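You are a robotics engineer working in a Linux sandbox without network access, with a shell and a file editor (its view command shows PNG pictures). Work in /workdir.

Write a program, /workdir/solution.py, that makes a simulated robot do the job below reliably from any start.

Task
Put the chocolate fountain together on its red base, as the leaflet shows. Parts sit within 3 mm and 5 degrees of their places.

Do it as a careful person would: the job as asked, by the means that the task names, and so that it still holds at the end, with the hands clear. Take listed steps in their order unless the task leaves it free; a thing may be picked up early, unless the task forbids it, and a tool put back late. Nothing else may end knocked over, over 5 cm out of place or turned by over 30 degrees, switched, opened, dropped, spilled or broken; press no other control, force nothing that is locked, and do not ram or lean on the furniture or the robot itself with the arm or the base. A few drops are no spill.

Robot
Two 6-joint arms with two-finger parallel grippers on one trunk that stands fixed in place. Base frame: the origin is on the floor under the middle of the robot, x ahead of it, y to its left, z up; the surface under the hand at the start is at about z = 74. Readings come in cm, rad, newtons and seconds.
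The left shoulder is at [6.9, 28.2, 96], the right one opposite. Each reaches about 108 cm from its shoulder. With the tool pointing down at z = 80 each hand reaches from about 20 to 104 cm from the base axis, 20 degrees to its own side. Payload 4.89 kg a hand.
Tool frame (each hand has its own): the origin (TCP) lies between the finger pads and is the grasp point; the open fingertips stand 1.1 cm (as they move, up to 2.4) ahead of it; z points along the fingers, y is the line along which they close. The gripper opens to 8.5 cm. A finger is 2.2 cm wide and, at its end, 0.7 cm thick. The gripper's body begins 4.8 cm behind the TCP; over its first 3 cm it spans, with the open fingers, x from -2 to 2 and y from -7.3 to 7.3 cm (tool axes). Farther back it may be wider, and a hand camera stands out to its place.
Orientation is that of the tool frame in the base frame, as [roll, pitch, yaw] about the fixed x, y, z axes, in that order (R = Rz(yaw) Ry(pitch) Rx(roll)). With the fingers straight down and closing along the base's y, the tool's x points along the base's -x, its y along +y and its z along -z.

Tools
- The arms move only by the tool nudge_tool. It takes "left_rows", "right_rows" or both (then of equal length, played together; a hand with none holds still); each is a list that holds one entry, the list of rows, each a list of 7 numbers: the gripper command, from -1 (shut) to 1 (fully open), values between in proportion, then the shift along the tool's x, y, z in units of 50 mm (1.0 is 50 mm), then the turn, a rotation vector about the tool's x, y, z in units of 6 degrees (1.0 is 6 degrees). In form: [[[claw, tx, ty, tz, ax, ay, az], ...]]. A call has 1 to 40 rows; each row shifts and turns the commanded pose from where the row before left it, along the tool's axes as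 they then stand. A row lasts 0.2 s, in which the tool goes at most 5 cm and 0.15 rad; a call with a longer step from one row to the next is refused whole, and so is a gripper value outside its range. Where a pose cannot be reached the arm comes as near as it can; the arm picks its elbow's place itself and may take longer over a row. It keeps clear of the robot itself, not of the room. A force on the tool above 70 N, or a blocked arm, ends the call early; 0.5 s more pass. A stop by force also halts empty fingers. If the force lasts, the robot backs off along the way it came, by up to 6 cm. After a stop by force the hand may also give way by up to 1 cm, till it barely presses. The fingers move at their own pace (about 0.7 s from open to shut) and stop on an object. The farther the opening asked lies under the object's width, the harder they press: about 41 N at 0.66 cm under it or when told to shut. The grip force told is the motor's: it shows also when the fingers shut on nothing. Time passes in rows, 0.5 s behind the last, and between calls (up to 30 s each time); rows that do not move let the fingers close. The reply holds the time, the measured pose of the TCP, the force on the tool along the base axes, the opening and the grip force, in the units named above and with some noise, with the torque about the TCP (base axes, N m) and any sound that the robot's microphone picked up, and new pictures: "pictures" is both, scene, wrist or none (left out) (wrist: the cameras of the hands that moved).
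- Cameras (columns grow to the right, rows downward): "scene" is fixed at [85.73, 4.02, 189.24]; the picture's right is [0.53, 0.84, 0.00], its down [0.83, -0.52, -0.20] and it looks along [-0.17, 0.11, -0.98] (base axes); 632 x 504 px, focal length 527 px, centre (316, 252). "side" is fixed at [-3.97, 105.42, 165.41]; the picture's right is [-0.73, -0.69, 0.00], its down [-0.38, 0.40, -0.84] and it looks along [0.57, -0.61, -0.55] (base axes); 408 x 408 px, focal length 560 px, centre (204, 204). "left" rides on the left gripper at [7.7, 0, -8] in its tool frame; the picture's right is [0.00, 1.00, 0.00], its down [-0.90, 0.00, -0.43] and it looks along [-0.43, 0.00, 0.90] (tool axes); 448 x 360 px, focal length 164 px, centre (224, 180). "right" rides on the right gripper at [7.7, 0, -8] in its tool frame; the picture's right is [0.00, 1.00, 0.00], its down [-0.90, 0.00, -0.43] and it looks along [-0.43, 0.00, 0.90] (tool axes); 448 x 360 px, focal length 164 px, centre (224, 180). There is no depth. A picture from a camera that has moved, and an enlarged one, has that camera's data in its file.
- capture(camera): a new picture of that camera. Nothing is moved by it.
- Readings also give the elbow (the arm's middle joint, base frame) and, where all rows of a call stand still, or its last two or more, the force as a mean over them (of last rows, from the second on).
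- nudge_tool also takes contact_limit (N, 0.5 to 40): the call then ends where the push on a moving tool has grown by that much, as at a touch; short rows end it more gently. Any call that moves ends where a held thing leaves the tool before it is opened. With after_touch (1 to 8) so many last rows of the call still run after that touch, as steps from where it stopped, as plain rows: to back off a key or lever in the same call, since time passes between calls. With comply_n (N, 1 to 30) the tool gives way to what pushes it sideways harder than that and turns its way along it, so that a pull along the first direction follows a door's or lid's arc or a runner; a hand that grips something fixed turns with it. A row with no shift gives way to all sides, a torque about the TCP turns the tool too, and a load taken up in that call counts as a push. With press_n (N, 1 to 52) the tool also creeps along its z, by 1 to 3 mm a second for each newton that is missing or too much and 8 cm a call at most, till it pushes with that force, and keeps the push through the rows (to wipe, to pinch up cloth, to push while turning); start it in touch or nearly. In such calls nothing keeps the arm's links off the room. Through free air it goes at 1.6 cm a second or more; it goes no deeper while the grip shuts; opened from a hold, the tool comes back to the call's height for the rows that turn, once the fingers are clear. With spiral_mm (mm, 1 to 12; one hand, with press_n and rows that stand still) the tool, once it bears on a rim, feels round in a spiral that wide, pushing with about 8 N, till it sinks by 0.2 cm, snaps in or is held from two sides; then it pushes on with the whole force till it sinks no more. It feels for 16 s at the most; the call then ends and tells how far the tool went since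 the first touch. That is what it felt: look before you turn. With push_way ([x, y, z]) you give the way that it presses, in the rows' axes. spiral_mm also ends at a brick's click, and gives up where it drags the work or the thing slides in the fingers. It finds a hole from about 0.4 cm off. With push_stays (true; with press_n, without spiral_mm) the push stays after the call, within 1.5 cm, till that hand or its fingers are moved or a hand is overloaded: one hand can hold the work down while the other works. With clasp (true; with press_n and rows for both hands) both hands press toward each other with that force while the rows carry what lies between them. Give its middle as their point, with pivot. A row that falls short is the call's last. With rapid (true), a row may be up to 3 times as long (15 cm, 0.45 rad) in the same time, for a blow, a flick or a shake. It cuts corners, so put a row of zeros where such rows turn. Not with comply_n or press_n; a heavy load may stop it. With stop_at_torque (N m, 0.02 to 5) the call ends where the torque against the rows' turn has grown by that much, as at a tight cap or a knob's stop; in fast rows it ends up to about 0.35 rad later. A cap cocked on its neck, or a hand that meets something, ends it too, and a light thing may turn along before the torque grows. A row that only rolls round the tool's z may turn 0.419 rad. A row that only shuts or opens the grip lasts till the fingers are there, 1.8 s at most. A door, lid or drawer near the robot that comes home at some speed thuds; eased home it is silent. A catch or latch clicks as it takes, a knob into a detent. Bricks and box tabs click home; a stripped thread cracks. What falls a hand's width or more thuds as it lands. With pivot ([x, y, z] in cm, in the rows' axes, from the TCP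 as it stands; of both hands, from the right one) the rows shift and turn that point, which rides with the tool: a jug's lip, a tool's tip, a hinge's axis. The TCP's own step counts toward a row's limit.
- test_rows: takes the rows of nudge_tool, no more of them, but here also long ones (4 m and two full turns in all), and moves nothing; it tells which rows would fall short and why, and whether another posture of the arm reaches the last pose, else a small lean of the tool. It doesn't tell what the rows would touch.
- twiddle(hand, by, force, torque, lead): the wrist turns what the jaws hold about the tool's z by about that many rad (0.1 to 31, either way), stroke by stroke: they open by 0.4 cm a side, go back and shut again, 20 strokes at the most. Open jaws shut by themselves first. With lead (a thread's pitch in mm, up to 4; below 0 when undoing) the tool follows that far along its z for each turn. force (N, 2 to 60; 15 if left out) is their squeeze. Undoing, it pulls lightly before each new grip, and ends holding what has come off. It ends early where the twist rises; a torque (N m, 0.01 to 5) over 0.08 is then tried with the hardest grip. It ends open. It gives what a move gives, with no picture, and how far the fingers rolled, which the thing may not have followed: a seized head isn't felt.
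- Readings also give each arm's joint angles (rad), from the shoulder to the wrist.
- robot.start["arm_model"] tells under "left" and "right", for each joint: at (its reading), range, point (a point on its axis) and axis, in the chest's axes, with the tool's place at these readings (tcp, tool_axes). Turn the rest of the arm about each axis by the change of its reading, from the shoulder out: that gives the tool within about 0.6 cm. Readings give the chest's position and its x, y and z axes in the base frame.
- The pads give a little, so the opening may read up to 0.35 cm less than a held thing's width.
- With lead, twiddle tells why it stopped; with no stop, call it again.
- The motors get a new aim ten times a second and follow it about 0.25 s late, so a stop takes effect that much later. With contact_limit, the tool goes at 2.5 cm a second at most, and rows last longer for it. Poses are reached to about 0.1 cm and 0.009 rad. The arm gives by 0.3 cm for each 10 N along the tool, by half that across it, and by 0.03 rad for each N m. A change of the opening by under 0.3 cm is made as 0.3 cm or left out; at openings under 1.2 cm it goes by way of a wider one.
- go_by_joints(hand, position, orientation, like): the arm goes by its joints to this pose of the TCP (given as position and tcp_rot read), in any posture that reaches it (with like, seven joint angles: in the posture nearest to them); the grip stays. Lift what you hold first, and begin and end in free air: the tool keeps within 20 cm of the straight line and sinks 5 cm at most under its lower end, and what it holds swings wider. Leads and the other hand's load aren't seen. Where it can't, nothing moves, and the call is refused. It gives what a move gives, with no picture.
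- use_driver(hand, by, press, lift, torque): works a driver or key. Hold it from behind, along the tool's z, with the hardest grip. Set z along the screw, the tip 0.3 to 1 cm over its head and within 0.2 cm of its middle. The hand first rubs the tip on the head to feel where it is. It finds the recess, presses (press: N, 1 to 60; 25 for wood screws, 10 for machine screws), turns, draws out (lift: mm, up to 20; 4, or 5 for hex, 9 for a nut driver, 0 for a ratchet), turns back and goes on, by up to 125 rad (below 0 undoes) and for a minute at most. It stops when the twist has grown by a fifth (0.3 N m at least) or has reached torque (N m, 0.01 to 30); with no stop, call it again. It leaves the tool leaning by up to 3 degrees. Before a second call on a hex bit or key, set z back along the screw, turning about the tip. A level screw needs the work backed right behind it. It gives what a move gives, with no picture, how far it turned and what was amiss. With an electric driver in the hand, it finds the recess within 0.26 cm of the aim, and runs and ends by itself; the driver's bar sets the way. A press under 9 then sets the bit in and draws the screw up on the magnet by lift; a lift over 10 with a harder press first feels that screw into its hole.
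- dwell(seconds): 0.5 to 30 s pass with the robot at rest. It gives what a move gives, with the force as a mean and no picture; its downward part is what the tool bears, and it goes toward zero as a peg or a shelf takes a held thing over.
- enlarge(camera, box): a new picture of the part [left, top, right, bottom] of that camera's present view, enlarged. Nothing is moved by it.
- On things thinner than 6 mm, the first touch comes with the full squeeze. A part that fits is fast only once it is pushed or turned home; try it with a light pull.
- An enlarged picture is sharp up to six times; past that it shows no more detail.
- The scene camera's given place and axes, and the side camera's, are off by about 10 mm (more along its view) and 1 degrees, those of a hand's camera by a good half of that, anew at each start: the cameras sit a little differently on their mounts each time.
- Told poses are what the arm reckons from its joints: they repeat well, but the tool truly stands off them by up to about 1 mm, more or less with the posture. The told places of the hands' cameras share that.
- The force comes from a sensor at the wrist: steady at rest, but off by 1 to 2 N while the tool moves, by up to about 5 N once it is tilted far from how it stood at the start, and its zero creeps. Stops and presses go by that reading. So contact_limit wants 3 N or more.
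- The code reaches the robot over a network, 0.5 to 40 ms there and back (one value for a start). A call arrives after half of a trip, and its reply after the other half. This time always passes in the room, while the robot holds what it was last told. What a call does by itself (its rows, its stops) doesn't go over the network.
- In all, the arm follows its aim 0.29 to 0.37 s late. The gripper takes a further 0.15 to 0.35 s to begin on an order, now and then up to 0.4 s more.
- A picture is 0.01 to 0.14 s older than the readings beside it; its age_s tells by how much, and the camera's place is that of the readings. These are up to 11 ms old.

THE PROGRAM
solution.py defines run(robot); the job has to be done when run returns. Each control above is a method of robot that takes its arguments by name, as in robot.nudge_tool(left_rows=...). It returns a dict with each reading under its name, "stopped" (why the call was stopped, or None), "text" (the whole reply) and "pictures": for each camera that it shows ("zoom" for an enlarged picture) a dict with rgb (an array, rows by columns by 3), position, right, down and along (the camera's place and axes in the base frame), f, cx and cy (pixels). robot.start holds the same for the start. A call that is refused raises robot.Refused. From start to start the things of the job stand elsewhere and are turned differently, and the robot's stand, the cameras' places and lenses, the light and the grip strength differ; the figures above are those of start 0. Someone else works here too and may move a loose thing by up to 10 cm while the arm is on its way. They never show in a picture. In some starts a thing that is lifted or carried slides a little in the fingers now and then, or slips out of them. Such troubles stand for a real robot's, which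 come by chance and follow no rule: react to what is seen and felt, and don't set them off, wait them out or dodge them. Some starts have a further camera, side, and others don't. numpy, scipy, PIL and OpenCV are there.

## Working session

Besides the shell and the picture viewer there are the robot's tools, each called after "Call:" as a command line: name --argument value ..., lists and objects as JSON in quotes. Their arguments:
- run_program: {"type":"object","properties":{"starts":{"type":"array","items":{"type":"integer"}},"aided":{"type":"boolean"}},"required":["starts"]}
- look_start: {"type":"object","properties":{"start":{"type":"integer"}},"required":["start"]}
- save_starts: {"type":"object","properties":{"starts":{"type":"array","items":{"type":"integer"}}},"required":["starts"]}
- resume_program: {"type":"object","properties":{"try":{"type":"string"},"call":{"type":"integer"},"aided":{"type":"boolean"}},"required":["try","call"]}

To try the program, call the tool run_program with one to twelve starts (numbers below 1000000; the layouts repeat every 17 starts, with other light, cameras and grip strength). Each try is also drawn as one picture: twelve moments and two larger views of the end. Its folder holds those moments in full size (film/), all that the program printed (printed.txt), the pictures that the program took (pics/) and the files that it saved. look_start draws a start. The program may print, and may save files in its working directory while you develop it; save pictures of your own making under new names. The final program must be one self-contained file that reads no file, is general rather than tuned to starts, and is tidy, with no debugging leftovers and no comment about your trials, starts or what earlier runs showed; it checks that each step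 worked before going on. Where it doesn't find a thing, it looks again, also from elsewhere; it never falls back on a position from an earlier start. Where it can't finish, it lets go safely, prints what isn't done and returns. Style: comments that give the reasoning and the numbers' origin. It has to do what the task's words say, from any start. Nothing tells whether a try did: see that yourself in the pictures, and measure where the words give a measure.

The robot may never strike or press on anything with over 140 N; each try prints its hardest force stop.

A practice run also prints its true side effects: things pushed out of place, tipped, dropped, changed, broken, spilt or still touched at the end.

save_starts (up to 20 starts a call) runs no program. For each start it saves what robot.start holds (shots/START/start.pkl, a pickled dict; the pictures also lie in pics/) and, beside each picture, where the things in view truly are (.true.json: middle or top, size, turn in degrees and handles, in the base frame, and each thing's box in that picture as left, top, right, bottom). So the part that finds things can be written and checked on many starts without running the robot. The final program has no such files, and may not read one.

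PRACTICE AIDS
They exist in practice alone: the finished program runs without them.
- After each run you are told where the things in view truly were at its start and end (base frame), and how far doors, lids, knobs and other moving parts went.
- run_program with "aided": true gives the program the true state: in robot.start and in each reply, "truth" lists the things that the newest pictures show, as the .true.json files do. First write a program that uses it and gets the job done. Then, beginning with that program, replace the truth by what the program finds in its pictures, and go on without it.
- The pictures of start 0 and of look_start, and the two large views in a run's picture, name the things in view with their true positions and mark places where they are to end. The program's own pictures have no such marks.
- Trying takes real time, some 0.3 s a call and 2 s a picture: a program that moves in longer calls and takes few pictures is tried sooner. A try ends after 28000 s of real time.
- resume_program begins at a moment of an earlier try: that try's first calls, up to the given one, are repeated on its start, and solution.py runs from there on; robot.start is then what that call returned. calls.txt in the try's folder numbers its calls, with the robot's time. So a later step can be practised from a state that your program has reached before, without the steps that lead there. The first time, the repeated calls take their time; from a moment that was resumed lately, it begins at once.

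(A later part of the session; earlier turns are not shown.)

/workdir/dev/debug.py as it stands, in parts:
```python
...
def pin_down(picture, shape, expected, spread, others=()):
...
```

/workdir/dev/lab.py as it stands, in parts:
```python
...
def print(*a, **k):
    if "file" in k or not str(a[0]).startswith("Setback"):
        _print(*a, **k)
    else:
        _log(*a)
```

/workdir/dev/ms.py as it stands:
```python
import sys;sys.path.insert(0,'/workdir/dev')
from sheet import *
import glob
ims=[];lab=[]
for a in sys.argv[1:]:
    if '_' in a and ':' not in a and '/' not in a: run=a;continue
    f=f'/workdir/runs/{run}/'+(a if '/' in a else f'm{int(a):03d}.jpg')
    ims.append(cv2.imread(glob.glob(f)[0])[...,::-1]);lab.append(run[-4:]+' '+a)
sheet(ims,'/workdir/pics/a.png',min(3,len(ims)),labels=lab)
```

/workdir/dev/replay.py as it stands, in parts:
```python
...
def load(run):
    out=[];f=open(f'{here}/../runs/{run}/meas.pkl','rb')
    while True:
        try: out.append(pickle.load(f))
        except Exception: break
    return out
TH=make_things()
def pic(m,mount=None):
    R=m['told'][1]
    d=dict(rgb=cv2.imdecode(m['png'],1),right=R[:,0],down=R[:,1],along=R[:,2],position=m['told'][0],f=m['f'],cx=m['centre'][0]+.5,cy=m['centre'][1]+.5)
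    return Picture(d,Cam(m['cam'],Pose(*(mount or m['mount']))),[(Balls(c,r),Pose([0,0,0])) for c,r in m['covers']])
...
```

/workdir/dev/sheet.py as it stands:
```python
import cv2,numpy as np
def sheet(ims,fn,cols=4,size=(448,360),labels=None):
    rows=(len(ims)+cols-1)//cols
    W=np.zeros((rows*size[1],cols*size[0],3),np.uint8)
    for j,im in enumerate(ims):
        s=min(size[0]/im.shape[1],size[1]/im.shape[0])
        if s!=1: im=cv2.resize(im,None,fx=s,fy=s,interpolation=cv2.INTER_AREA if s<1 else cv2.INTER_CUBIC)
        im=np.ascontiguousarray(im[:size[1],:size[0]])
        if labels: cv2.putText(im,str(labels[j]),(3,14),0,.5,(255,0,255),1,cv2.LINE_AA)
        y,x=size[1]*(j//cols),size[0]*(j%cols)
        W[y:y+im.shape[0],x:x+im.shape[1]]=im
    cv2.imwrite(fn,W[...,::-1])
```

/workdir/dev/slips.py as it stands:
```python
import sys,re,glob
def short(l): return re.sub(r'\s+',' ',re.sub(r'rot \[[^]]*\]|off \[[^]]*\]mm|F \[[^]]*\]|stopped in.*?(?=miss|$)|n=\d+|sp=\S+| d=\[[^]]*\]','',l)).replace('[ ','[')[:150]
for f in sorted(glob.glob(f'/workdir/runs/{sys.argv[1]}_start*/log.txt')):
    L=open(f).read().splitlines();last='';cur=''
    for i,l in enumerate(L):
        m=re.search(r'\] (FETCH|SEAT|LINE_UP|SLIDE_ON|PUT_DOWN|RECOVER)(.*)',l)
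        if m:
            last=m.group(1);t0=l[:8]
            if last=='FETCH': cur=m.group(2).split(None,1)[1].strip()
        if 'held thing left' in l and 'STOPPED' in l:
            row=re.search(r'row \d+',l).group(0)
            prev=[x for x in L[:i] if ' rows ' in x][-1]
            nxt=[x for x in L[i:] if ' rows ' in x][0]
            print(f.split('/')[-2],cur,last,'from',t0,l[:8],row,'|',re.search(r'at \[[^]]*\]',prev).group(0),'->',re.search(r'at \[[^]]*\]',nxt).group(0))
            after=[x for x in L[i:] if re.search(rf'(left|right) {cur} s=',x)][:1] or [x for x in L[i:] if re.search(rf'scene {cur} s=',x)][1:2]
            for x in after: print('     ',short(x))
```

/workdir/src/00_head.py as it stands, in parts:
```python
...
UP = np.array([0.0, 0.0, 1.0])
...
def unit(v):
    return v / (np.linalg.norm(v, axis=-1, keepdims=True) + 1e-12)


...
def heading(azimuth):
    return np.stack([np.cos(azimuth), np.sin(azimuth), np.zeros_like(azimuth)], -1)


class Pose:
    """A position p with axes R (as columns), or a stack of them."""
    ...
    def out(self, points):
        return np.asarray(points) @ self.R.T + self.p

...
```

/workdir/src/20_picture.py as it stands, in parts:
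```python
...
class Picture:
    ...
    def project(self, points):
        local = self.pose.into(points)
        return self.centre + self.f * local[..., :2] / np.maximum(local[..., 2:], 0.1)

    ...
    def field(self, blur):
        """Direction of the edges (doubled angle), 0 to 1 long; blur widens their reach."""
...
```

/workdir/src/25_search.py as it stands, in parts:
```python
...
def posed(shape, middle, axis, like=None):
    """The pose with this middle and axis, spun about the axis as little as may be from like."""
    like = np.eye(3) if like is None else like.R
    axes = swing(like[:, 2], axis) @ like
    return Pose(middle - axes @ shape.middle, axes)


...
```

```bash
cd /workdir && sed -n 303,420p runs/011_start55/log.txt | cut -c1-215 | sed -e 's/ d=\[[^]]*\]//' -e 's/rot \[[^]]*\]//' | head -90; python3 dev/ms.py 011_start55 121 122 123 124 128 129
```

```text
[ 423.6 c254] FETCH left large tier 
[ 450.9 c255]    left 19 rows  at [71.83 27.11 98.66] off [-2.23 -1.82  1.43]mm  F [ 0.4 -0.4  2.7] open 7.24  
[ 450.9 c255] CHECK_NEIGHBOURS left  large tier
[ 450.9 c256]   m120 scene small tier s=0.96 n=228 sp=0.6 mid=[54.81 22.63 76.71] ax=[-18.15  -0.38  98.34] ERR [-0.09 -0.17  0.11] tilt 11
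[ 453.6 c257]    left 7 rows  at [71.77 27.15 88.58] off [-2.83 -1.42  1.48]mm  F [ 0.9 -0.8  3.1] open 7.24  
[ 455.3 c258]    left 1 rows  at [71.77 27.15 88.58] off [-2.83 -1.42  1.48]mm  F [ 1.  -0.8  3.1] open 2.59  
[ 455.3 c259]   m121 left large tier s=0.71 n=367 sp=0.6 mid=[80.26 32.8  77.16] ax=[  -0.21   -0.11 -100.  ] ERR [-0.04 -0.1  -0.04] tilt 180
[ 457.7 c260]    left 5 rows  at [73.88 27.09 83.52] off [-3.33 -1.39  1.17]mm  F [ 0.5 -0.7  3.3] open 2.59  
[ 457.7 c261]   m122 left large tier s=0.82 n=386 sp=0.25 mid=[80.27 32.81 77.16] ax=[  -0.22   -0.15 -100.  ] ERR [-0.03 -0.09 -0.04] tilt 180
[ 459.7 c262]    left 3 rows  at [74.14 27.11 82.79] off [-3.13 -1.17  1.18]mm  F [ 0.9 -1.3  3.2] open 2.59  
[ 461.9 c263]    left 8 rows {'contact_limit': 8.0} at [75.25 27.07 80.26] off [-2.95 -1.52  0.57]mm  F [ 1.1 -0.5  3.6] open 2.59  
[ 463.2 c264]    left 1 rows  at [75.29 27.15 80.51] off [-2.55 -0.72  3.07]mm  F [1.9 1.5 6.6] open 0.59  
[ 465.4 c265]    left 8 rows  at [75.25 27.1  85.28] off [-2.95 -1.22  0.77]mm  F [ 1.1 -0.8  1.8] open 0.43  miss [ -69.49 -230.94   70.87]
[ 465.4 c266]   m123 left large tier s=0.33 n=137 sp=0.25 mid=[79.91 32.72 82.67] ax=[ -6.9   -0.54 -99.76] ERR [0.41 0.42 2.17] tilt 167
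[ 465.4 c267]   m124 left large tier s=0.28 n=320 sp=0.5 mid=[79.72 32.82 81.65] ax=[ 33.1   -7.29 -94.08] ERR [0.22 0.52 1.15] tilt 167
[ 465.4 c269]   m125 left large tier s=0.28 n=105 sp=0.6 mid=[78.59 32.87 84.02] ax=[-24.03  -1.03 -97.06] ERR [-0.91  0.57  3.62] tilt 167
[ 465.4 c270]   m126 left large tier s=0.34 n=118 sp=1.5 mid=[78.65 32.11 84.05] ax=[-23.94  -2.11 -97.07] ERR [-0.85 -0.09  3.65] tilt 167
[ 465.4 c270] Setback: the left hand does not see the large tier.
[ 465.4 c270] RECOVER
[ 471.1 c271]    left 13 rows {'contact_limit': 12.0} at [75.3  27.1  90.36] off [-2.45 -1.22  1.57]mm  F [ 0.5 -1.3  1.8] open 0.43  miss [ -69.99 -230.94   20.07]
[ 471.1 c272]   m127 left large tier s=0.34 n=317 sp=0.25 mid=[80.07 32.72 87.03] ax=[  1.87  -6.08 -99.8 ] ERR [0.57 0.52 1.53] tilt 167
[ 471.1 c273]   m128 left large tier s=0.52 n=295 sp=0.5 mid=[79.78 32.74 86.11] ax=[-11.79  -0.17 -99.3 ] ERR [0.28 0.54 0.61] tilt 167
[ 471.1 c273] PLAN large tier 
[ 471.1 c273]   plan: left -132 0.43 (array([44.41,  3.86, 78.88]), array([0.  , 0.72, 0.7 ])) cpu 0.9
[ 471.1 c273] PUT_DOWN left  
[ 481.2 c274]    left 32 rows  at [ 38.01  -0.37 109.24] off [-2.19 -2.25  2.35]mm  F [ 4.3 -2.9  2.3] open 0.43  miss [ 288.53   40.67 -203.39]
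[ 481.2 c274] CHECK_NEIGHBOURS left  large tier
[ 481.2 c275]   m129 scene medium tier s=0.95 n=231 sp=0.6 mid=[66.45 51.09 77.1 ] ax=[ 0.06 17.7  98.42] ERR [-0.15 -0.11  0.1 ] tilt 10
[ 484.7 c276]    left 11 rows  at [37.94 -0.26 86.19] off [-2.89 -1.15  2.48]mm  F [ 3.8 -3.5  1.8] open 0.43  miss [289.14  39.67  27.17]
[ 484.7 c277]   m130 left large tier s=0.25 n=322 sp=0.25 mid=[44.37  5.37 86.24] ax=[-7.12 73.1  67.87] ERR [ 0.87 -0.33  0.54] tilt 53
[ 484.7 c278]   m131 left large tier s=0.83 n=273 sp=0.5 mid=[43.57  5.56 85.66] ax=[-16.75  78.52  59.62] ERR [ 0.07 -0.14 -0.04] tilt 53
[ 487.9 c279]    left 6 rows  at [37.91  0.12 82.75] off [-2.61 -1.84  2.33]mm  F [ 3.7 -3.6  2.1] open 0.43  miss [288.78  40.47  62.32]
[ 490.9 c280]    left 12 rows {'contact_limit': 4.0} at [37.87  0.15 80.45] off [-3.01 -1.54  2.33]mm  F [ 2.5 -3.9  5.1] open 0.43  miss [289.27  40.02  84.74]
[ 492.2 c281]    left 1 rows  at [37.86  0.15 80.44] off [-3.11 -1.54  2.23]mm  F [ 2.7 -3.6  3.2] open 2.59  
[ 493.8 c282]    left 5 rows  at [37.59 -1.15 81.93] off [-3.14 -1.18  2.49]mm  F [ 4.2 -2.9  2.6] open 2.59  
[ 495.7 c283]    left 6 rows  at [36.69 -5.81 87.07] off [-2.8  -1.    2.66]mm  F [ 3.8 -3.2  3.2] open 2.59  
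[ 495.7 c283] SURVEY
[ 495.7 c283] PARK
[ 503.1 c284]    left 32 rows  at [ 29.74  61.8  112.34] off [-2.6 -2.   3.4]mm  F [ 0.9  0.4 -0.5] open 2.59  
[ 503.1 c285] FIND_STACK 
[ 503.1 c287]   m132 scene basin s=0.92 n=699 sp=0.5 mid=[72.98  9.54 83.64] ax=[  0.12  -0.15 100.  ] ERR [-0.02 -0.06  0.04] tilt 0
[ 503.1 c288]   m133 scene column s=0.89 n=355 sp=0.25 mid=[72.99  9.52 91.29] ax=[  0.04  -0.06 100.  ] ERR [-0.01 -0.08  0.09] tilt 0
[ 503.1 c289]   m134 scene large tier s=0.11 n=293 sp=0.25 mid=[44.72  4.95 79.94] ax=[-1.17 72.36 69.01] ERR [-1.38  1.35  3.74] tilt 180
[ 503.1 c290]   m135 scene large tier s=0.40 n=260 sp=0.6 mid=[72.45  9.02 87.35] ax=[ 6.33 11.19 99.17] ERR [26.35  5.42 11.15] tilt 180
[ 503.1 c291]   m136 scene medium tier s=0.94 n=232 sp=0.25 mid=[66.47 51.12 77.04] ax=[-0.06 17.84 98.4 ] ERR [-0.13 -0.08  0.04] tilt 10
[ 503.1 c292]   m137 scene small tier s=0.95 n=228 sp=0.25 mid=[54.83 22.65 76.63] ax=[-18.27  -0.06  98.32] ERR [-0.07 -0.15  0.03] tilt 11
[ 503.1 c293]   m138 scene crown s=0.89 n=240 sp=0.25 mid=[82.   43.27 76.79] ax=[  0.11  -0.13 100.  ] ERR [-0.1  -0.03  0.09] tilt 0
[ 503.1 c295]   m139 scene large tier s=0.53 n=403 sp=0.5 mid=[46.19  3.46 75.57] ax=[  0.99  -2.83 -99.96] ERR [ 0.09 -0.14 -0.63] tilt 180
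[ 503.1 c296]   m140 scene large tier s=0.56 n=434 sp=0.5 mid=[45.98  3.47 76.32] ax=[ -5.29   1.5  -99.85] ERR [-0.12 -0.13  0.12] tilt 180
[ 503.1 c297]   m141 scene large tier s=0.68 n=275 sp=0.5 mid=[46.2   3.54 75.68] ax=[-16.87 -13.24  97.67] ERR [ 0.1  -0.06 -0.52] tilt 180
[ 503.1 c298]   m142 scene large tier s=0.31 n=409 sp=0.5 mid=[45.33  1.39 75.9 ] ax=[-15.6  -48.59 -86.  ] ERR [-0.77 -2.21 -0.3 ] tilt 180
[ 503.1 c299]   m143 scene large tier s=0.15 n=382 sp=0.5 mid=[49.09  6.83 75.93] ax=[-17.54  57.71 -79.76] ERR [ 2.99  3.23 -0.27] tilt 180
[ 503.1 c300]   m144 scene large tier s=0.12 n=270 sp=0.5 mid=[50.58  2.46 76.18] ax=[10.28 33.78 93.56] ERR [ 4.48 -1.14 -0.02] tilt 180
[ 503.1 c300] PLAN large tier
[ 503.1 c300]   plan: left 50 5.2 None cpu 0.8
[ 503.1 c300] FETCH left large tier 
[ 519.1 c301]    left 23 rows  at [47.07 -1.04 97.45] off [-2.35 -1.44  1.9 ]mm  F [ 3.2 -0.9 -0.3] open 2.59  
[ 519.1 c301] CHECK_NEIGHBOURS left  large tier
[ 521.2 c302]    left 7 rows  at [46.94 -1.03 87.72] off [-3.65 -1.34  2.47]mm  F [ 2.9 -2.2  0.5] open 2.59  
[ 522.6 c303]    left 1 rows  at [46.94 -1.03 87.72] off [-3.65 -1.34  2.47]mm  F [ 2.8 -2.2  0.1] open 7.20  
[ 522.6 c304]   m145 left large tier s=0.67 n=142 sp=0.6 mid=[46.14  3.37 74.09] ax=[  0.22  -0.25 100.  ] ERR [ 0.04 -0.23 -2.11] tilt 180
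[ 525.3 c305]    left 5 rows  at [47.01 -1.52 87.7 ] off [-3.11 -0.9   2.27]mm  F [ 2.9 -0.6 -0.1] open 7.20  
[ 527.0 c306]    left 5 rows  at [46.39  0.7  82.74] off [-3.3  -1.15  2.51]mm  F [ 3.3 -1.8  0.2] open 7.20  
[ 527.0 c307]   m146 left large tier s=0.37 n=274 sp=0.25 mid=[46.12  2.29 76.05] ax=[-2.49 -0.07 99.97] ERR [ 0.02 -1.31 -0.15] tilt 180
[ 527.0 c307] MISHAP in fetch the left hand does not see the large tier
[ 527.0 c307] Setback: the left hand does not see the large tier.
[ 527.0 c307] RECOVER
[ 527.0 c307] SURVEY
[ 527.0 c307] PARK
[ 533.8 c308]    left 26 rows  at [ 29.7   61.89 112.38] off [-3.  -1.1  3.8]mm  F [ 0.4  0.6 -0.5] open 7.20  
[ 533.8 c309] FIND_STACK 
[ 533.8 c311]   m147 scene basin s=0.92 n=699 sp=0.5 mid=[72.98  9.54 83.64] ax=[  0.14  -0.14 100.  ] ERR [-0.02 -0.06  0.04] tilt 0
[ 533.8 c312]   m148 scene column s=0.89 n=355 sp=0.25 mid=[72.99  9.52 91.3 ] ax=[ -0.01  -0.09 100.  ] ERR [-0.01 -0.08  0.1 ] tilt 0
[ 533.8 c313]   m149 scene large tier s=0.43 n=332 sp=0.25 mid=[46.34  3.63 76.31] ax=[-7.27 -6.82 99.5 ] ERR [0.24 0.03 0.11] tilt 180
[ 533.8 c314]   m150 scene large tier s=0.40 n=95 sp=0.6 mid=[73.34  9.5  84.67] ax=[ 2.96  8.15 99.62] ERR [27.24  5.9   8.47] tilt 180
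[ 533.8 c315]   m151 scene medium tier s=0.95 n=231 sp=0.25 mid=[66.47 51.13 77.03] ax=[-0.05 17.74 98.41] ERR [-0.13 -0.07  0.03] tilt 10
[ 533.8 c316]   m152 scene small tier s=0.96 n=228 sp=0.25 mid=[54.83 22.65 76.63] ax=[-18.29  -0.12  98.31] ERR [-0.07 -0.15  0.03] tilt 11
[ 533.8 c317]   m153 scene crown s=0.88 n=240 sp=0.25 mid=[82.   43.27 76.8 ] ax=[  0.06  -0.05 100.  ] ERR [-0.1  -0.03  0.1 ] tilt 0
[ 533.8 c319]   m154 scene large tier s=0.55 n=400 sp=0.5 mid=[46.22  3.61 75.26] ax=[  0.88   2.68 -99.96] ERR [ 0.12  0.01 -0.94] tilt 180
[ 533.8 c320]   m155 scene large tier s=0.71 n=270 sp=0.5 mid=[46.21  3.55 75.61] ax=[-16.97 -13.48  97.62] ERR [ 0.11 -0.05 -0.59] tilt 180
[ 533.8 c321]   m156 scene large tier s=0.58 n=403 sp=0.5 mid=[46.25  3.59 75.21] ax=[  2.16   1.76 -99.96] ERR [ 0.15 -0.01 -0.99] tilt 180
[ 533.8 c322]   m157 scene large tier s=0.29 n=415 sp=0.5 mid=[45.15  5.17 77.56] ax=[-19.12  58.31 -78.96] ERR [-0.95  1.57  1.36] tilt 180
[ 533.8 c323]   m158 scene large tier s=0.12 n=290 sp=0.5 mid=[50.16  2.56 76.77] ax=[ 7.05 32.39 94.35] ERR [ 4.06 -1.04  0.57] tilt 180
[ 533.8 c324]   m159 scene large tier s=0.14 n=341 sp=0.5 mid=[49.24  0.28 75.63] ax=[-26.59 -58.52 -76.61] ERR [ 3.14 -3.32 -0.57] tilt 180
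[ 533.8 c324] LOOK_FOR large tier
[ 533.8 c324] Traceback (most recent call last):
  File "solution.py", line 1962, in run
    _run(_Spy(robot))
    ~~~~^^^^^^^^^^^^^
  File "solution.py", line 1832, in run
```

View /workdir/pics/a.png

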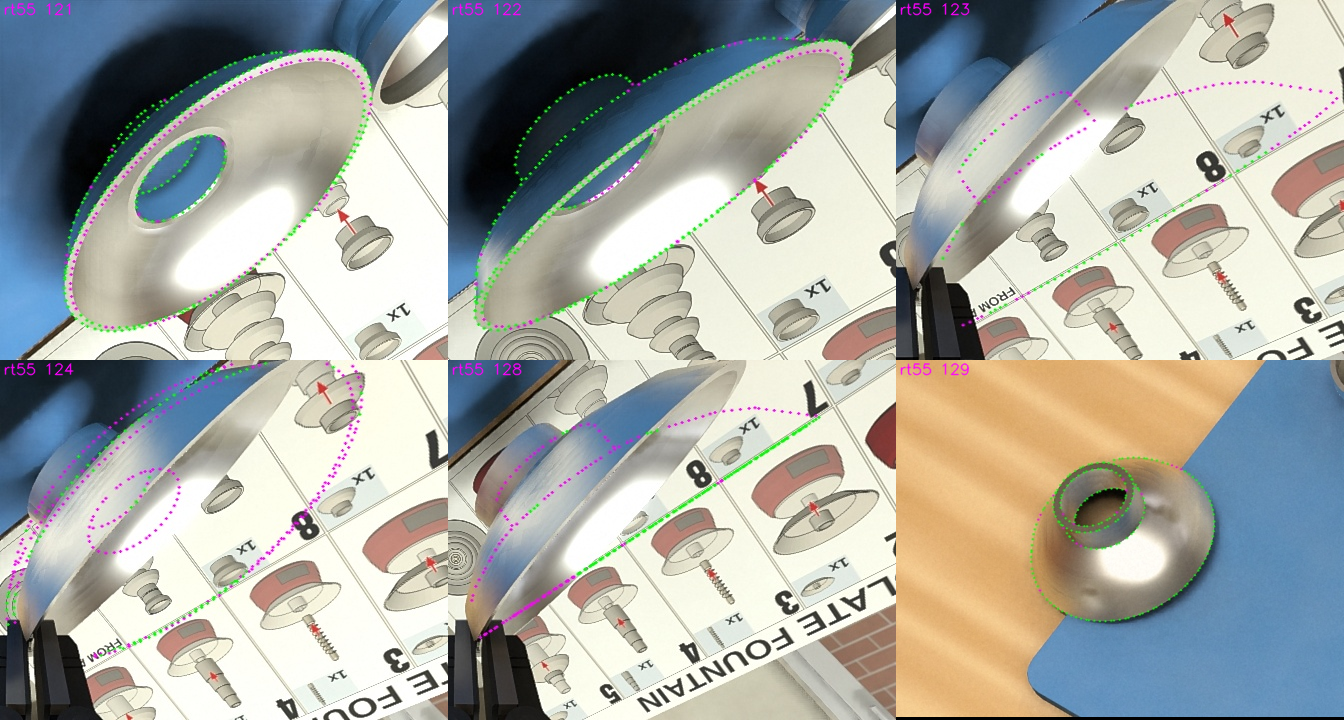

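```bash
cd /workdir && python3 dev/slips.py 009; python3 dev/slips.py 010; python3 dev/slips.py 008 2>/dev/null; cat dev/ed.py dev/t_upset.py dev/fake.py
```

```text
009_start19 large tier FETCH from [ 242.4  [ 273.1  row 7 | at [65.86 23.28 80.24] -> at [65.86 23.29 85.28]
      [298.3 c190] m085 left large tier s=0.98 mid=[65.36 23.06 77.18] ax=[-0.19 -0.02 100. ] ERR [-0.04 0.06 -0.02] tilt 0
010_start38 basin SEAT from [ 112.4  [ 116.2  row 7 | at [ 73.68 -11.99  83.78] -> at [72.51 -0.51 94.14]
      [147.1 c107] m059 left basin s=0.95 mid=[71.2 -7.18 76.64] ax=[-0.11 -0.16 100. ] ERR [-0.2 0.02 0.04] tilt 0
010_start38 medium tier SEAT from [ 370.4  [ 374.9  row 13 | at [66.49 52.68 84.8 ] -> at [ 72.45  21.03 106.98]
      [397.7 c248] m106 left medium tier s=0.98 mid=[73.03 26.09 77.06] ax=[-0.28 0.08 100. ] ERR [-0.07 0.19 0.06] tilt 0
010_start38 crown SEAT from [ 494.5  [ 498.7  row 9 | at [81.76 44.01 83.94] -> at [ 77.7   23.81 102.89]
      [520.3 c325] m131 left crown s=0.84 mid=[78.16 26.28 77.44] ax=[-48.81 -82.43 28.7 ] ERR [-0.14 0.18 0.04] tilt 73
010_start46 small tier FETCH from [ 339.1  [ 358.6  row 6 | at [60.58 18.11 79.59] -> at [60.56 18.12 84.19]
      [380.3 c243] m103 left small tier s=0.95 mid=[59.34 17.76 76.51] ax=[-17.09 0.19 98.53] ERR [0.04 -0.14 0.01] tilt 10
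010_start47 crown SEAT from [ 398.2  [ 401.8  row 5 | at [80.29 45.61 84.09] -> at [80.92 38.06 90.58]
      [411.7 c266] m109 scene crown s=0.78 mid=[81.66 36.5 76.81] ax=[-0.24 0.08 -100. ] ERR [-0.14 0. 0.11] tilt 180
010_start50 auger SEAT from [ 162.7  [ 169.1  row 12 | at [ 68.82 -24.55  97.05] -> at [ 73.73  -2.19 105.47]
      [204.9 c133] m067 left auger s=0.80 mid=[73.06 -7.62 83. ] ax=[-0.04 0.08 100. ] ERR [0.06 0.18 0.2 ] tilt 0
010_start50 column FETCH from [ 245.0  [ 273.3  row 6 | at [ 85.41 -26.1   92.28] -> at [ 85.41 -26.1   96.87]
      [301.9 c187] m086 right column s=0.85 mid=[86.12 -25.69 83.78] ax=[0.07 -0.07 100. ] ERR [0.02 0.01 -0.02] tilt 0
010_start66 large tier FETCH from [ 324.4  [ 351.1  row 7 | at [72.2  31.54 80.36] -> at [72.19 31.52 85.37]
      [376.4 c232] m105 left large tier s=0.95 mid=[72.12 31.15 77.26] ax=[-0.16 -0.08 100. ] ERR [0.12 0.15 0.06] tilt 0
010_start66 medium tier FETCH from [ 413.6  [ 432.8  row 8 | at [60.79 45.67 80.04] -> at [60.75 45.68 85.  ]
      [454.9 c286] m125 left medium tier s=0.98 mid=[60.6 44.72 77.06] ax=[0.12 0.23 100. ] ERR [0. 0.12 0.06] tilt 0
008_start0 medium tier SEAT from [ 499.4  [ 502.0  row 6 | at [65.4  44.46 84.97] -> at [65.65 44.34 99.7 ]
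      [520.6 c354] m153 left medium tier s=0.97 mid=[65.85 43.91 77. ] ax=[0.16 0.23 100. ] ERR [-0.15 0.01 0. ] tilt 0
008_start5 column PUT_DOWN from [ 217.5  [ 224.6  row 29 | at [102.61 -26.63  82.07] -> at [ 64.9  -16.17 111.27]
def sub(path, old, new):
    path='/workdir/src/'+path
    s=open(path).read()
    assert s.count(old)==1, (path, old[:60], s.count(old))
    open(path,'w').write(s.replace(old,new))
def between(path, start, end, new):
    path='/workdir/src/'+path
    s=open(path).read()
    a=s.index(start); b=s.index(end,a) if end else len(s)
    open(path,'w').write(s[:a]+new+s[b:])
from t_plan import *
rng=np.random.default_rng(int(sys.argv[1]))
cases=[('crown',2),('crown',1),('large tier',2),('medium tier',2),('small tier',2),('medium tier',1),('small tier',1),('auger',1),('column',1)]
if len(sys.argv)>2: cases=[cases[int(c)] for c in sys.argv[2:]]
for n,k in cases:
    i=rng.integers(17);f,b=setup(i);t=time.time()
    for m in SEATS:
        if m==n: break
        b.things[m].pose=b.seat_of(b.things[m]);b.things[m].seated=True
    T=b.things[n];home=T.middle;L=T.rests[k]
    while True:
        s=rng.uniform(0,.8);p=home*(1-s)+b.things['base'].middle*s+rng.normal(size=3)*6;p[2]=b.floor(p)+T.shape.level(L)
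        T.pose=posed(T.shape,p,np.sin(L)*heading(rng.uniform(0,7))+np.cos(L)*UP);B=T.shape.balls()
        if min((sh.distance(pl.into(T.pose.out(B[:,:3])))-B[:,3]).min() for sh,pl in b.others(T))>0.5 and np.ptp(b.floor(T.pose.out(T.shape.hull())))==0: break
    out=f'{i} {n} {L:.1f} at {p[:2].round()} base+{np.linalg.norm((p-b.things["base"].middle)[:2]):.0f}'
    try:
        for _ in range(4):
            h,g,stop=b.plan(T)
            c,tool=b.stance(h,T,g,T.pose,LIFT);b.go(h,backed_off(tool));h.set_opening(gape(g));h.straight(tool)
            h.set_opening(g.width);h.take(T);h.straight(tool.shifted(LIFT*UP))
            goal,rise=(stop,LIFT) if stop else (b.seat_of(T),SEATS[n].free+2)
            c2,tool2=b.stance(h,T,g,goal,rise);b.go(h,tool2.shifted(rise*UP));h.straight(tool2)
            h.load=None;h.set_opening(gape(g));h.straight(backed_off(tool2))
            out+=f" |{h.name[0]} w{g.width:.1f} el {np.degrees(np.arcsin(-tool.z[2])):.0f}>{np.degrees(np.arcsin(-tool2.z[2])):.0f} c {c:.1f} {c2:.1f}"+(f" lean {angle(stop.z,UP):.1f}" if stop else ' seated')
            if not stop: break
            a=angle(stop.z,UP);r=0 if a<1.1 else min(T.rests[1],1.64)
            T.pose=posed(T.shape,T.middle+(T.shape.level(r)-T.shape.level(a))*UP,np.sin(r)*unit(stop.z*[1,1,0])+np.cos(r)*UP)
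    except Mishap as e: out+=f' FAIL {e}'
    print(out,f'cpu {time.time()-t:.0f}',flush=True)
from lib import *
def load_pic(f):
    d=json.load(open(f));d={k:(np.array(v) if isinstance(v,list) else v) for k,v in d.items()}
    d['rgb']=cv2.imread(f[:-5]+'.png')[...,::-1].copy();return d
class Fake:
    """parked-arm scene camera of layout i; arms jump to where they are told"""
    class Refused(Exception): pass
    def __init__(s,i,parked=True):
        s.start=pickle.load(open(f'{here}/../shots/{i}/start.pkl','rb'));s.n=0
        d=glob.glob(f'{here}/../runs/00[56]_start{i}/pics')[0]
        s.full=load_pic(sorted(glob.glob(d+'/*_scene.json'))[-1])
        H,W=s.full['rgb'].shape[:2]
        s.big=cv2.resize(s.full['rgb'],(4*W,4*H),interpolation=cv2.INTER_CUBIC)
        for f in glob.glob(d+'/*_zoom.json'):
            z=load_pic(f);x=int(round(4*s.full['cx']-z['cx']));y=int(round(4*s.full['cy']-z['cy']))
            s.big[y:y+H,x:x+W]=z['rgb']
        s.tool={}
        for h in('left','right'):
            s.tool[h]=Pose(s.start[h+'_position'],Rotation.from_euler('xyz',s.start[h+'_tcp_rot']).as_matrix())
        s.rows=0
    def capture(s,camera): s.n+=1;return {'pictures':{camera:s.full}}
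    def enlarge(s,camera,box):
        s.n+=1;H,W=s.full['rgb'].shape[:2];l,t,r,b=box;k=min(W/(r-l),H/(b-t))
        src=s.big if k>=3.5 else cv2.GaussianBlur(s.big,(0,0),1.2/k)
        M=np.array([[k/4,0,-k*l+k/8-.5],[0,k/4,-k*t+k/8-.5]])
        z=dict(s.full);z['rgb']=cv2.warpAffine(src,M,(W,H),flags=cv2.INTER_LINEAR,borderMode=cv2.BORDER_REPLICATE)
        z['f']=z['f']*k;z['cx']=(z['cx']-l)*k;z['cy']=(z['cy']-t)*k
        return {'pictures':{'zoom':z}}
    def nudge_tool(s,left_rows=None,right_rows=None,**kw):
        h='left' if left_rows else 'right';rows=(left_rows or right_rows)[0];s.rows+=len(rows)+4
        for r in rows:
            r=np.array(r);assert np.linalg.norm(r[1:4])<=1 and np.linalg.norm(r[4:])*np.radians(6)<=.15,r
            s.tool[h]=s.tool[h]@Pose(r[1:4]*5,turn(r[4:]*np.radians(6)))
        q,_=Arm(h,s.start).joints(s.tool[h])
        return {'stopped':None,h+'_position':s.tool[h].p,h+'_tcp_rot':Rotation.from_matrix(s.tool[h].R).as_euler('xyz'),h+'_joint angles':np.insert(q,2,0),h+'_opening':(r[0]+1)/2*8.5,h+'_wrist_force':[0,0,0]}
```

```bash
cd /workdir/dev && cat replay.py; sed -n 1,73p meas.py; cat t_plan.py t_survey.py
```

```text
from lib import *
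class Cam:
    def __init__(s,name,mount): s.name,s.mount,s.hand=name,mount,name!='scene'
def load(run):
    out=[];f=open(f'{here}/../runs/{run}/meas.pkl','rb')
    while True:
        try: out.append(pickle.load(f))
        except Exception: break
    return out
TH=make_things()
def pic(m,mount=None):
    R=m['told'][1]
    d=dict(rgb=cv2.imdecode(m['png'],1),right=R[:,0],down=R[:,1],along=R[:,2],position=m['told'][0],f=m['f'],cx=m['centre'][0]+.5,cy=m['centre'][1]+.5)
    return Picture(d,Cam(m['cam'],Pose(*(mount or m['mount']))),[(Balls(c,r),Pose([0,0,0])) for c,r in m['covers']])
def others(m): return [(TH[n].shape,Pose(p,R)) for n,p,R in m['others'] if n]
# offline: calibrate the cameras of run 003 on circles, then map (r,z) edge scores
from kin import *
from sheet import sheet
import cv2,pickle
from scipy.optimize import least_squares
from scipy.ndimage import map_coordinates
S=pickle.load(open('../runs/003_start0/shots.pkl','rb'))
POS=dict(base=[71.5,10,75],basin=[73.5,-11.5,75],auger=[64,-25,75.6],column=[79.5,-28.5,75],large=[77,30,75],medium=[65.5,43.5,75],crown=[78.5,51.7,75])
def campose(s,m):
    R=np.c_[s['right'],s['down'],s['along']]
    return s['position']+R@m[:3],R@rotv(m[3:])
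def pr(s,m,X):
    c,R=campose(s,m);d=(X-c)@R
    return d[...,:2]/d[...,2:]*s['f']+[s['cx'],s['cy']]-.5
def field(s,sig=1.):
    im=cv2.GaussianBlur(np.sqrt(s['rgb'].astype(np.float32)+8)*16,(0,0),sig)
    gx=cv2.Sobel(im,-1,1,0)/8;gy=cv2.Sobel(im,-1,0,1)/8
    return (gx*gx).sum(2),(gx*gy).sum(2),(gy*gy).sum(2)
def circ(p,r,z,n=120):
    a=np.arange(n)*2*np.pi/n;e=np.c_[np.cos(a),np.sin(a),0*a]
    return np.array(p)+e*r+[0,0,z],np.cross(UP,e)
def norm2(s,m,X,T):
    u=pr(s,m,X);t=unit(pr(s,m,X+T*.01)-u);return u,np.stack([t[...,1],-t[...,0]],-1)
def strength(F,u,n):
    a,b,c=[map_coordinates(f,[u[...,1],u[...,0]],order=1,cval=0) for f in F]
    al=a*n[...,0]**2+2*b*n[...,0]*n[...,1]+c*n[...,1]**2
    return al,a+c
def score(F,u,n):
    al,t=strength(F,u,n);return (2*al-t)/(t+6)
if __name__=='__main__':
    C={'base':[(6,7.5)],'basin':[(9.2,3.1),(6.35,.3),(1.25,3.0)],'large':[(2.6,4.5),(2.25,4.5)],'medium':[(2.3,4.1),(1.95,4.1)],'crown':[(2.7,3.5),(2.4,3.5)]}
    M={c:np.zeros(6) for c in ['left','right','scene','side']}
    use=[s for s in S if s['tag'] in C and s['f']>300]
    for s in use:s['F']=field(s,1.5);s['F1']=field(s,.8)
    keys=[(n,i) for n in C for i in range(len(C[n]))]
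    cams=list(M)
    def unpack(x):
        M={c:x[6*i:6*i+6] for i,c in enumerate(cams)};D={k:x[24+2*i:26+2*i] for i,k in enumerate(keys)}
        o=24+2*len(keys);P={n:np.array(POS[n])+[*x[o+2*i:o+2*i+2],0] for i,n in enumerate(C)}
        return M,D,P
    x0=np.r_[np.zeros(24),np.ravel([C[n][i] for n,i in keys]),np.zeros(2*len(C))];x=x0.copy()
    sig=np.r_[np.tile([1,1,1,.02,.02,.02],4),np.ravel([[.3,.01 if n in('large','medium','crown') else .5] for n,i in keys]),np.ones(2*len(C))*.05]
    for it,(W,w) in enumerate([(70,8),(30,6),(8,5),(3,4),(0,3),(0,3),(0,2)]):
        M,D,P=unpack(x);obs=[]
        for s in use:
            n=s['tag'];m=M[s['cam']]
            cs=[circ(P[n],*D[n,i]) for i in range(len(C[n]))]
            u,nn=norm2(s,m,np.vstack([c[0] for c in cs]),np.vstack([c[1] for c in cs]))
            g=np.stack(np.meshgrid(np.arange(-W,W+1,1.+(W>10)),np.arange(-W,W+1,1.+(W>10))),-1).reshape(-1,1,2)
            sc=score(s['F'],u[::3]+g,nn[::3]).mean(1);d=g[sc.argmax(),0]
            t=np.arange(-w,w+.01,.25)
            al,tt=strength(s['F1'],(u+d)[:,None]+t[:,None]*nn[:,None],nn[:,None])
            k=(al*np.exp(-(t/w)**2)).argmax(1);ok=(al[np.arange(len(k)),k]>10)&(k>0)&(k<len(t)-1)
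            obs.append((s,u+d+t[k][:,None]*nn,nn,ok))
        def res(x):
            M,D,P=unpack(x);out=[]
            for s,e,nn,ok in obs:
                n=s['tag'];X=np.vstack([circ(P[n],*D[n,i])[0] for i in range(len(C[n]))])
                out.append(((pr(s,M[s['cam']],X)-e)*nn).sum(1)[ok])
            return np.r_[np.concatenate(out),np.tile((x-x0)/sig*.3,30)]
        r=least_squares(res,x,loss='cauchy',f_scale=w/3,x_scale=sig,max_nfev=25);x=r.x
        print(it,np.median(np.abs(r.fun)))
    M,D,P=unpack(x)
    for d in(M,D,P):
        for k,v in d.items():print(k,np.round(v,3))
    pickle.dump((M,P),open('cal0.pkl','wb'))
    ims=[]
    for s in use[::2]:
        im=s['rgb'].copy();n=s['tag']
        for i in range(len(C[n])):
            for u in pr(s,M[s['cam']],circ(P[n],*D[n,i],40)[0]):cv2.circle(im,tuple((u*16).astype(int)),20,(0,255,0),-1,cv2.LINE_AA,4)
        ims.append(im)
    sheet(ims,'../pics/a.png',5,(358,288))
from fake import *
def setup(i):
    f=Fake(i);b=Planner(f);tr=truth(i)
    for h in b.hands: h.pose=h.aim=f.tool[h.name]=h.rest;h.q=h.joints(h.rest)[0]
    p=b.scene.picture(b.covers());b.board=find_board(p);L=b.things['leaflet']
    L.pose=find_leaflet(p,L.shape,b.colours(p)[1],b.board)
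    fn=f'survey{i}.pkl'
    if not os.path.exists(fn):
        b.search(p,[b.things[n] for n in BY_SIZE]);pickle.dump({n:b.things[n].pose.z for n in BY_SIZE},open(fn,'wb'))
    ax=pickle.load(open(fn,'rb'))
    for n in BY_SIZE: b.things[n].pose=posed(b.things[n].shape,np.array(tr[n]['centre']),ax[n] if tr[n]['tilt']>3 else UP)
    b.things['stand'].pose=b.things['auger'].pose.shifted(-.6*UP);b.things['base'].seated=True
    return f,b
def lean(g): return round(np.degrees(np.arctan2(g.tool.z[0],-g.tool.z[2])))
if __name__=='__main__':
  for i in map(int,sys.argv[1:] or range(17)):
    f,b=setup(i);out=f'{i}';t=time.time()
    for n in SEATS:
        T=b.things[n]
        try:
            while not T.seated:
                h,g,stop=b.plan(T)
                c,tool=b.stance(h,T,g,T.pose,LIFT);b.go(h,backed_off(tool));h.set_opening(gape(g));h.straight(tool)
                h.load,h.held=T,h.pose.inverse()@T.pose;h.set_opening(g.width);h.straight(tool.shifted(LIFT*UP))
                goal,rise=(stop,LIFT) if stop else (b.seat_of(T),SEATS[n].free+2)
                c2,tool=b.stance(h,T,g,goal,rise);W=h.frames(np.array(b.route(h,tool.shifted(rise*UP))))[0].p;out+=' '+'>'.join(f'{w[2]:.0f}' for w in W)*(n in('column','large tier'));b.go(h,tool.shifted(rise*UP));h.straight(tool)
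                h.load=None;h.set_opening(gape(g));h.straight(backed_off(tool));T.seated=not stop
                out+=(n=='column')*f" |{n[:3]} {h.name[0]}{lean(g)}/{g.width/2:.1f} {c:.1f} {c2:.1f}"+(f" via {T.middle.round(0)}{T.pose.z.round(1)}" if stop else '')
        except Mishap as e:
            out+=f' |{n} FAIL {e}';h.load=None;T.pose=b.seat_of(T);T.seated=True
    print(out,f'{f.rows*.2:.0f}s cpu {time.time()-t:.0f}',flush=True)
from fake import *
ims=[];log=[]
_m=Bench.measure
def m(self,cam,thing,exp,spread):
    r=_m(self,cam,thing,exp,spread);log.append((thing.name,r[0].out(thing.shape.middle),angle(r[0].z,UP),r[1]));return r
Bench.measure=m
for i in map(int,sys.argv[1:] or range(17)):
    f=Fake(i);b=Bench(f);tr=truth(i);tr['stand']={'centre':np.array(tr['auger']['centre'])-[0,0,7.1],'tilt':0}
    for h in b.hands: h.q=h.joints(h.rest)[0]
    p=b.scene.picture(b.covers());b.board=find_board(p);L=b.things['leaflet'];t=time.time()
    L.pose=find_leaflet(p,L.shape,b.colours(p)[1],b.board)
    out=f"{i} leaf {(L.pose.p-tr['leaflet']['centre'])[:2].round(0) if 'leaflet' in tr else b.board.into(L.pose.p)[:2].round(0)} {turn_vector(L.pose.R)[2]:.2f}"
    log.clear();b.search(p,[b.things[n] for n in BY_SIZE])
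    for n in BY_SIZE:
        T=b.things[n]
        out+=f" |{n[:3]}"
        for _,mid,a,s in [l for l in log if l[0][:len(n)]==n]:
            ok=np.linalg.norm((mid-tr[n]['centre'])[:2])<4.5 and abs(np.degrees(a)-tr[n]['tilt'])<15
            out+=f" {'' if ok else 'x'}{s*100:.0f}"
        if T.pose is None or np.linalg.norm(T.middle-tr[n]['centre'])>4.5: out+=' MISS'
    print(out,round(time.time()-t),f.n,flush=True)
    im=draw(p,b.others(L),spacing=4)
    cv2.polylines(im,[p.project(L.pose.out(L.shape.face(np.array([-1,1,1,-1]),np.array([0,0,1,1])))).astype(np.int32)],True,(255,0,0));ims.append(im)
sheet(ims,'../pics/a.png',5,(400,320),sys.argv[1:] or list(range(17)))
```

```bash
cd /workdir/dev && cat > under.py <<'E'
from replay import *
M=load('011_start55');ims=[];acc=[]
for k in (114,121,122,139,145,146,131):
    m=M[k-1];p=pic(m);sh=TH['large tier'].shape
    pose=Pose(*m['pose'])
    if k in(139,145,146):
        pose=posed(sh,np.array(m['truth']['centre']),-UP);pose,s=pin_down(p,sh,pose,(.2,.05,.005));print(k,s,pose.out(sh.middle))
    ims.append(p.rgb)
    R,Z=np.meshgrid(np.arange(1.8,7.2,.02),np.arange(-.6,4.8,.02));a=heading(np.arange(90)*2*np.pi/90)
    X=pose.out(R[...,None,None]*a+Z[...,None,None]*UP);T=np.broadcast_to(np.cross(UP,a)@pose.R.T,X.shape)
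    u=p.project(X);t=unit(p.project(X+.01*T)-u);F=p.field(1)
    ui=np.clip(u+.5,0,p.size-1).astype(int)
    sc=(F[ui[...,1],ui[...,0]]*(t[...,1]+1j*t[...,0])**2).real.mean(-1);acc.append(sc)
sc=np.mean(acc[:6],0);im=np.uint8(np.clip(sc*500,0,255))[::-1];im=cv2.resize(np.dstack([im]*3),None,fx=2,fy=2)
o=(sh.outline-[1.8,-.6])/.02*2;o[:,1]=im.shape[0]-o[:,1];cv2.polylines(im,[o.astype(np.int32)],True,(255,0,0))
from scipy.ndimage import maximum_filter
for i,j in np.argwhere((maximum_filter(sc,9)==sc)&(sc>.15)): print(round(R[i,j],2),round(Z[i,j],2),round(float(sc[i,j]),2))
sheet(ims+[im],'../pics/a.png',3,(520,420))
E
python3 under.py
```

```text
139 0.530278232405892 [46.07908807  3.49111936 76.17454397]
145 0.5425 [46.14069124  3.45710598 76.23010493]
146 0.5535248041775457 [46.14468491  3.49871062 76.19894582]
2.48 -0.6 0.24
4.58 -0.6 0.17
3.98 -0.54 0.25
3.62 -0.52 0.26
4.28 -0.48 0.22
2.94 -0.26 0.19
2.42 -0.06 0.26
6.5 0.0 0.77
6.8 0.02 0.79
4.04 0.04 0.16
1.8 0.24 0.19
4.36 0.28 0.17
3.88 0.38 0.15
3.32 0.7 0.17
4.4 1.08 0.22
2.4 1.14 0.36
4.18 1.18 0.21
2.72 1.26 0.24
4.22 1.34 0.2
3.58 1.46 0.21
2.4 1.54 0.32
5.76 1.56 0.18
5.52 1.76 0.18
4.46 1.94 0.29
6.76 1.94 0.22
5.08 2.02 0.21
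6.42 2.14 0.15
6.78 2.16 0.22
7.02 2.22 0.25
4.52 2.28 0.27
7.16 2.32 0.25
2.6 2.6 0.54
7.12 2.62 0.24
2.24 2.66 0.85
3.98 2.66 0.15
4.76 3.08 0.2
6.7 3.08 0.19
6.32 3.16 0.18
7.18 3.22 0.21
6.62 3.28 0.2
3.84 3.32 0.19
4.62 3.32 0.2
4.68 3.46 0.2
6.88 3.5 0.18
3.48 3.52 0.17
3.6 3.64 0.18
6.24 3.68 0.18
3.06 3.72 0.23
6.84 3.74 0.18
6.64 3.78 0.19
1.8 3.84 0.27
4.86 3.84 0.22
6.56 3.94 0.19
7.18 4.0 0.17
6.9 4.06 0.18
5.66 4.08 0.21
3.02 4.12 0.23
6.94 4.2 0.18
6.1 4.22 0.22
4.68 4.24 0.22
7.18 4.28 0.17
6.56 4.3 0.18
6.84 4.34 0.18
2.36 4.36 0.45
6.56 4.4 0.17
2.2 4.46 0.46
6.92 4.48 0.18
7.18 4.52 0.17
5.04 4.56 0.24
6.96 4.58 0.18
2.44 4.64 0.5
6.1 4.66 0.2
5.8 4.7 0.21
6.08 4.76 0.2
3.38 4.78 0.16
6.42 4.78 0.18
```

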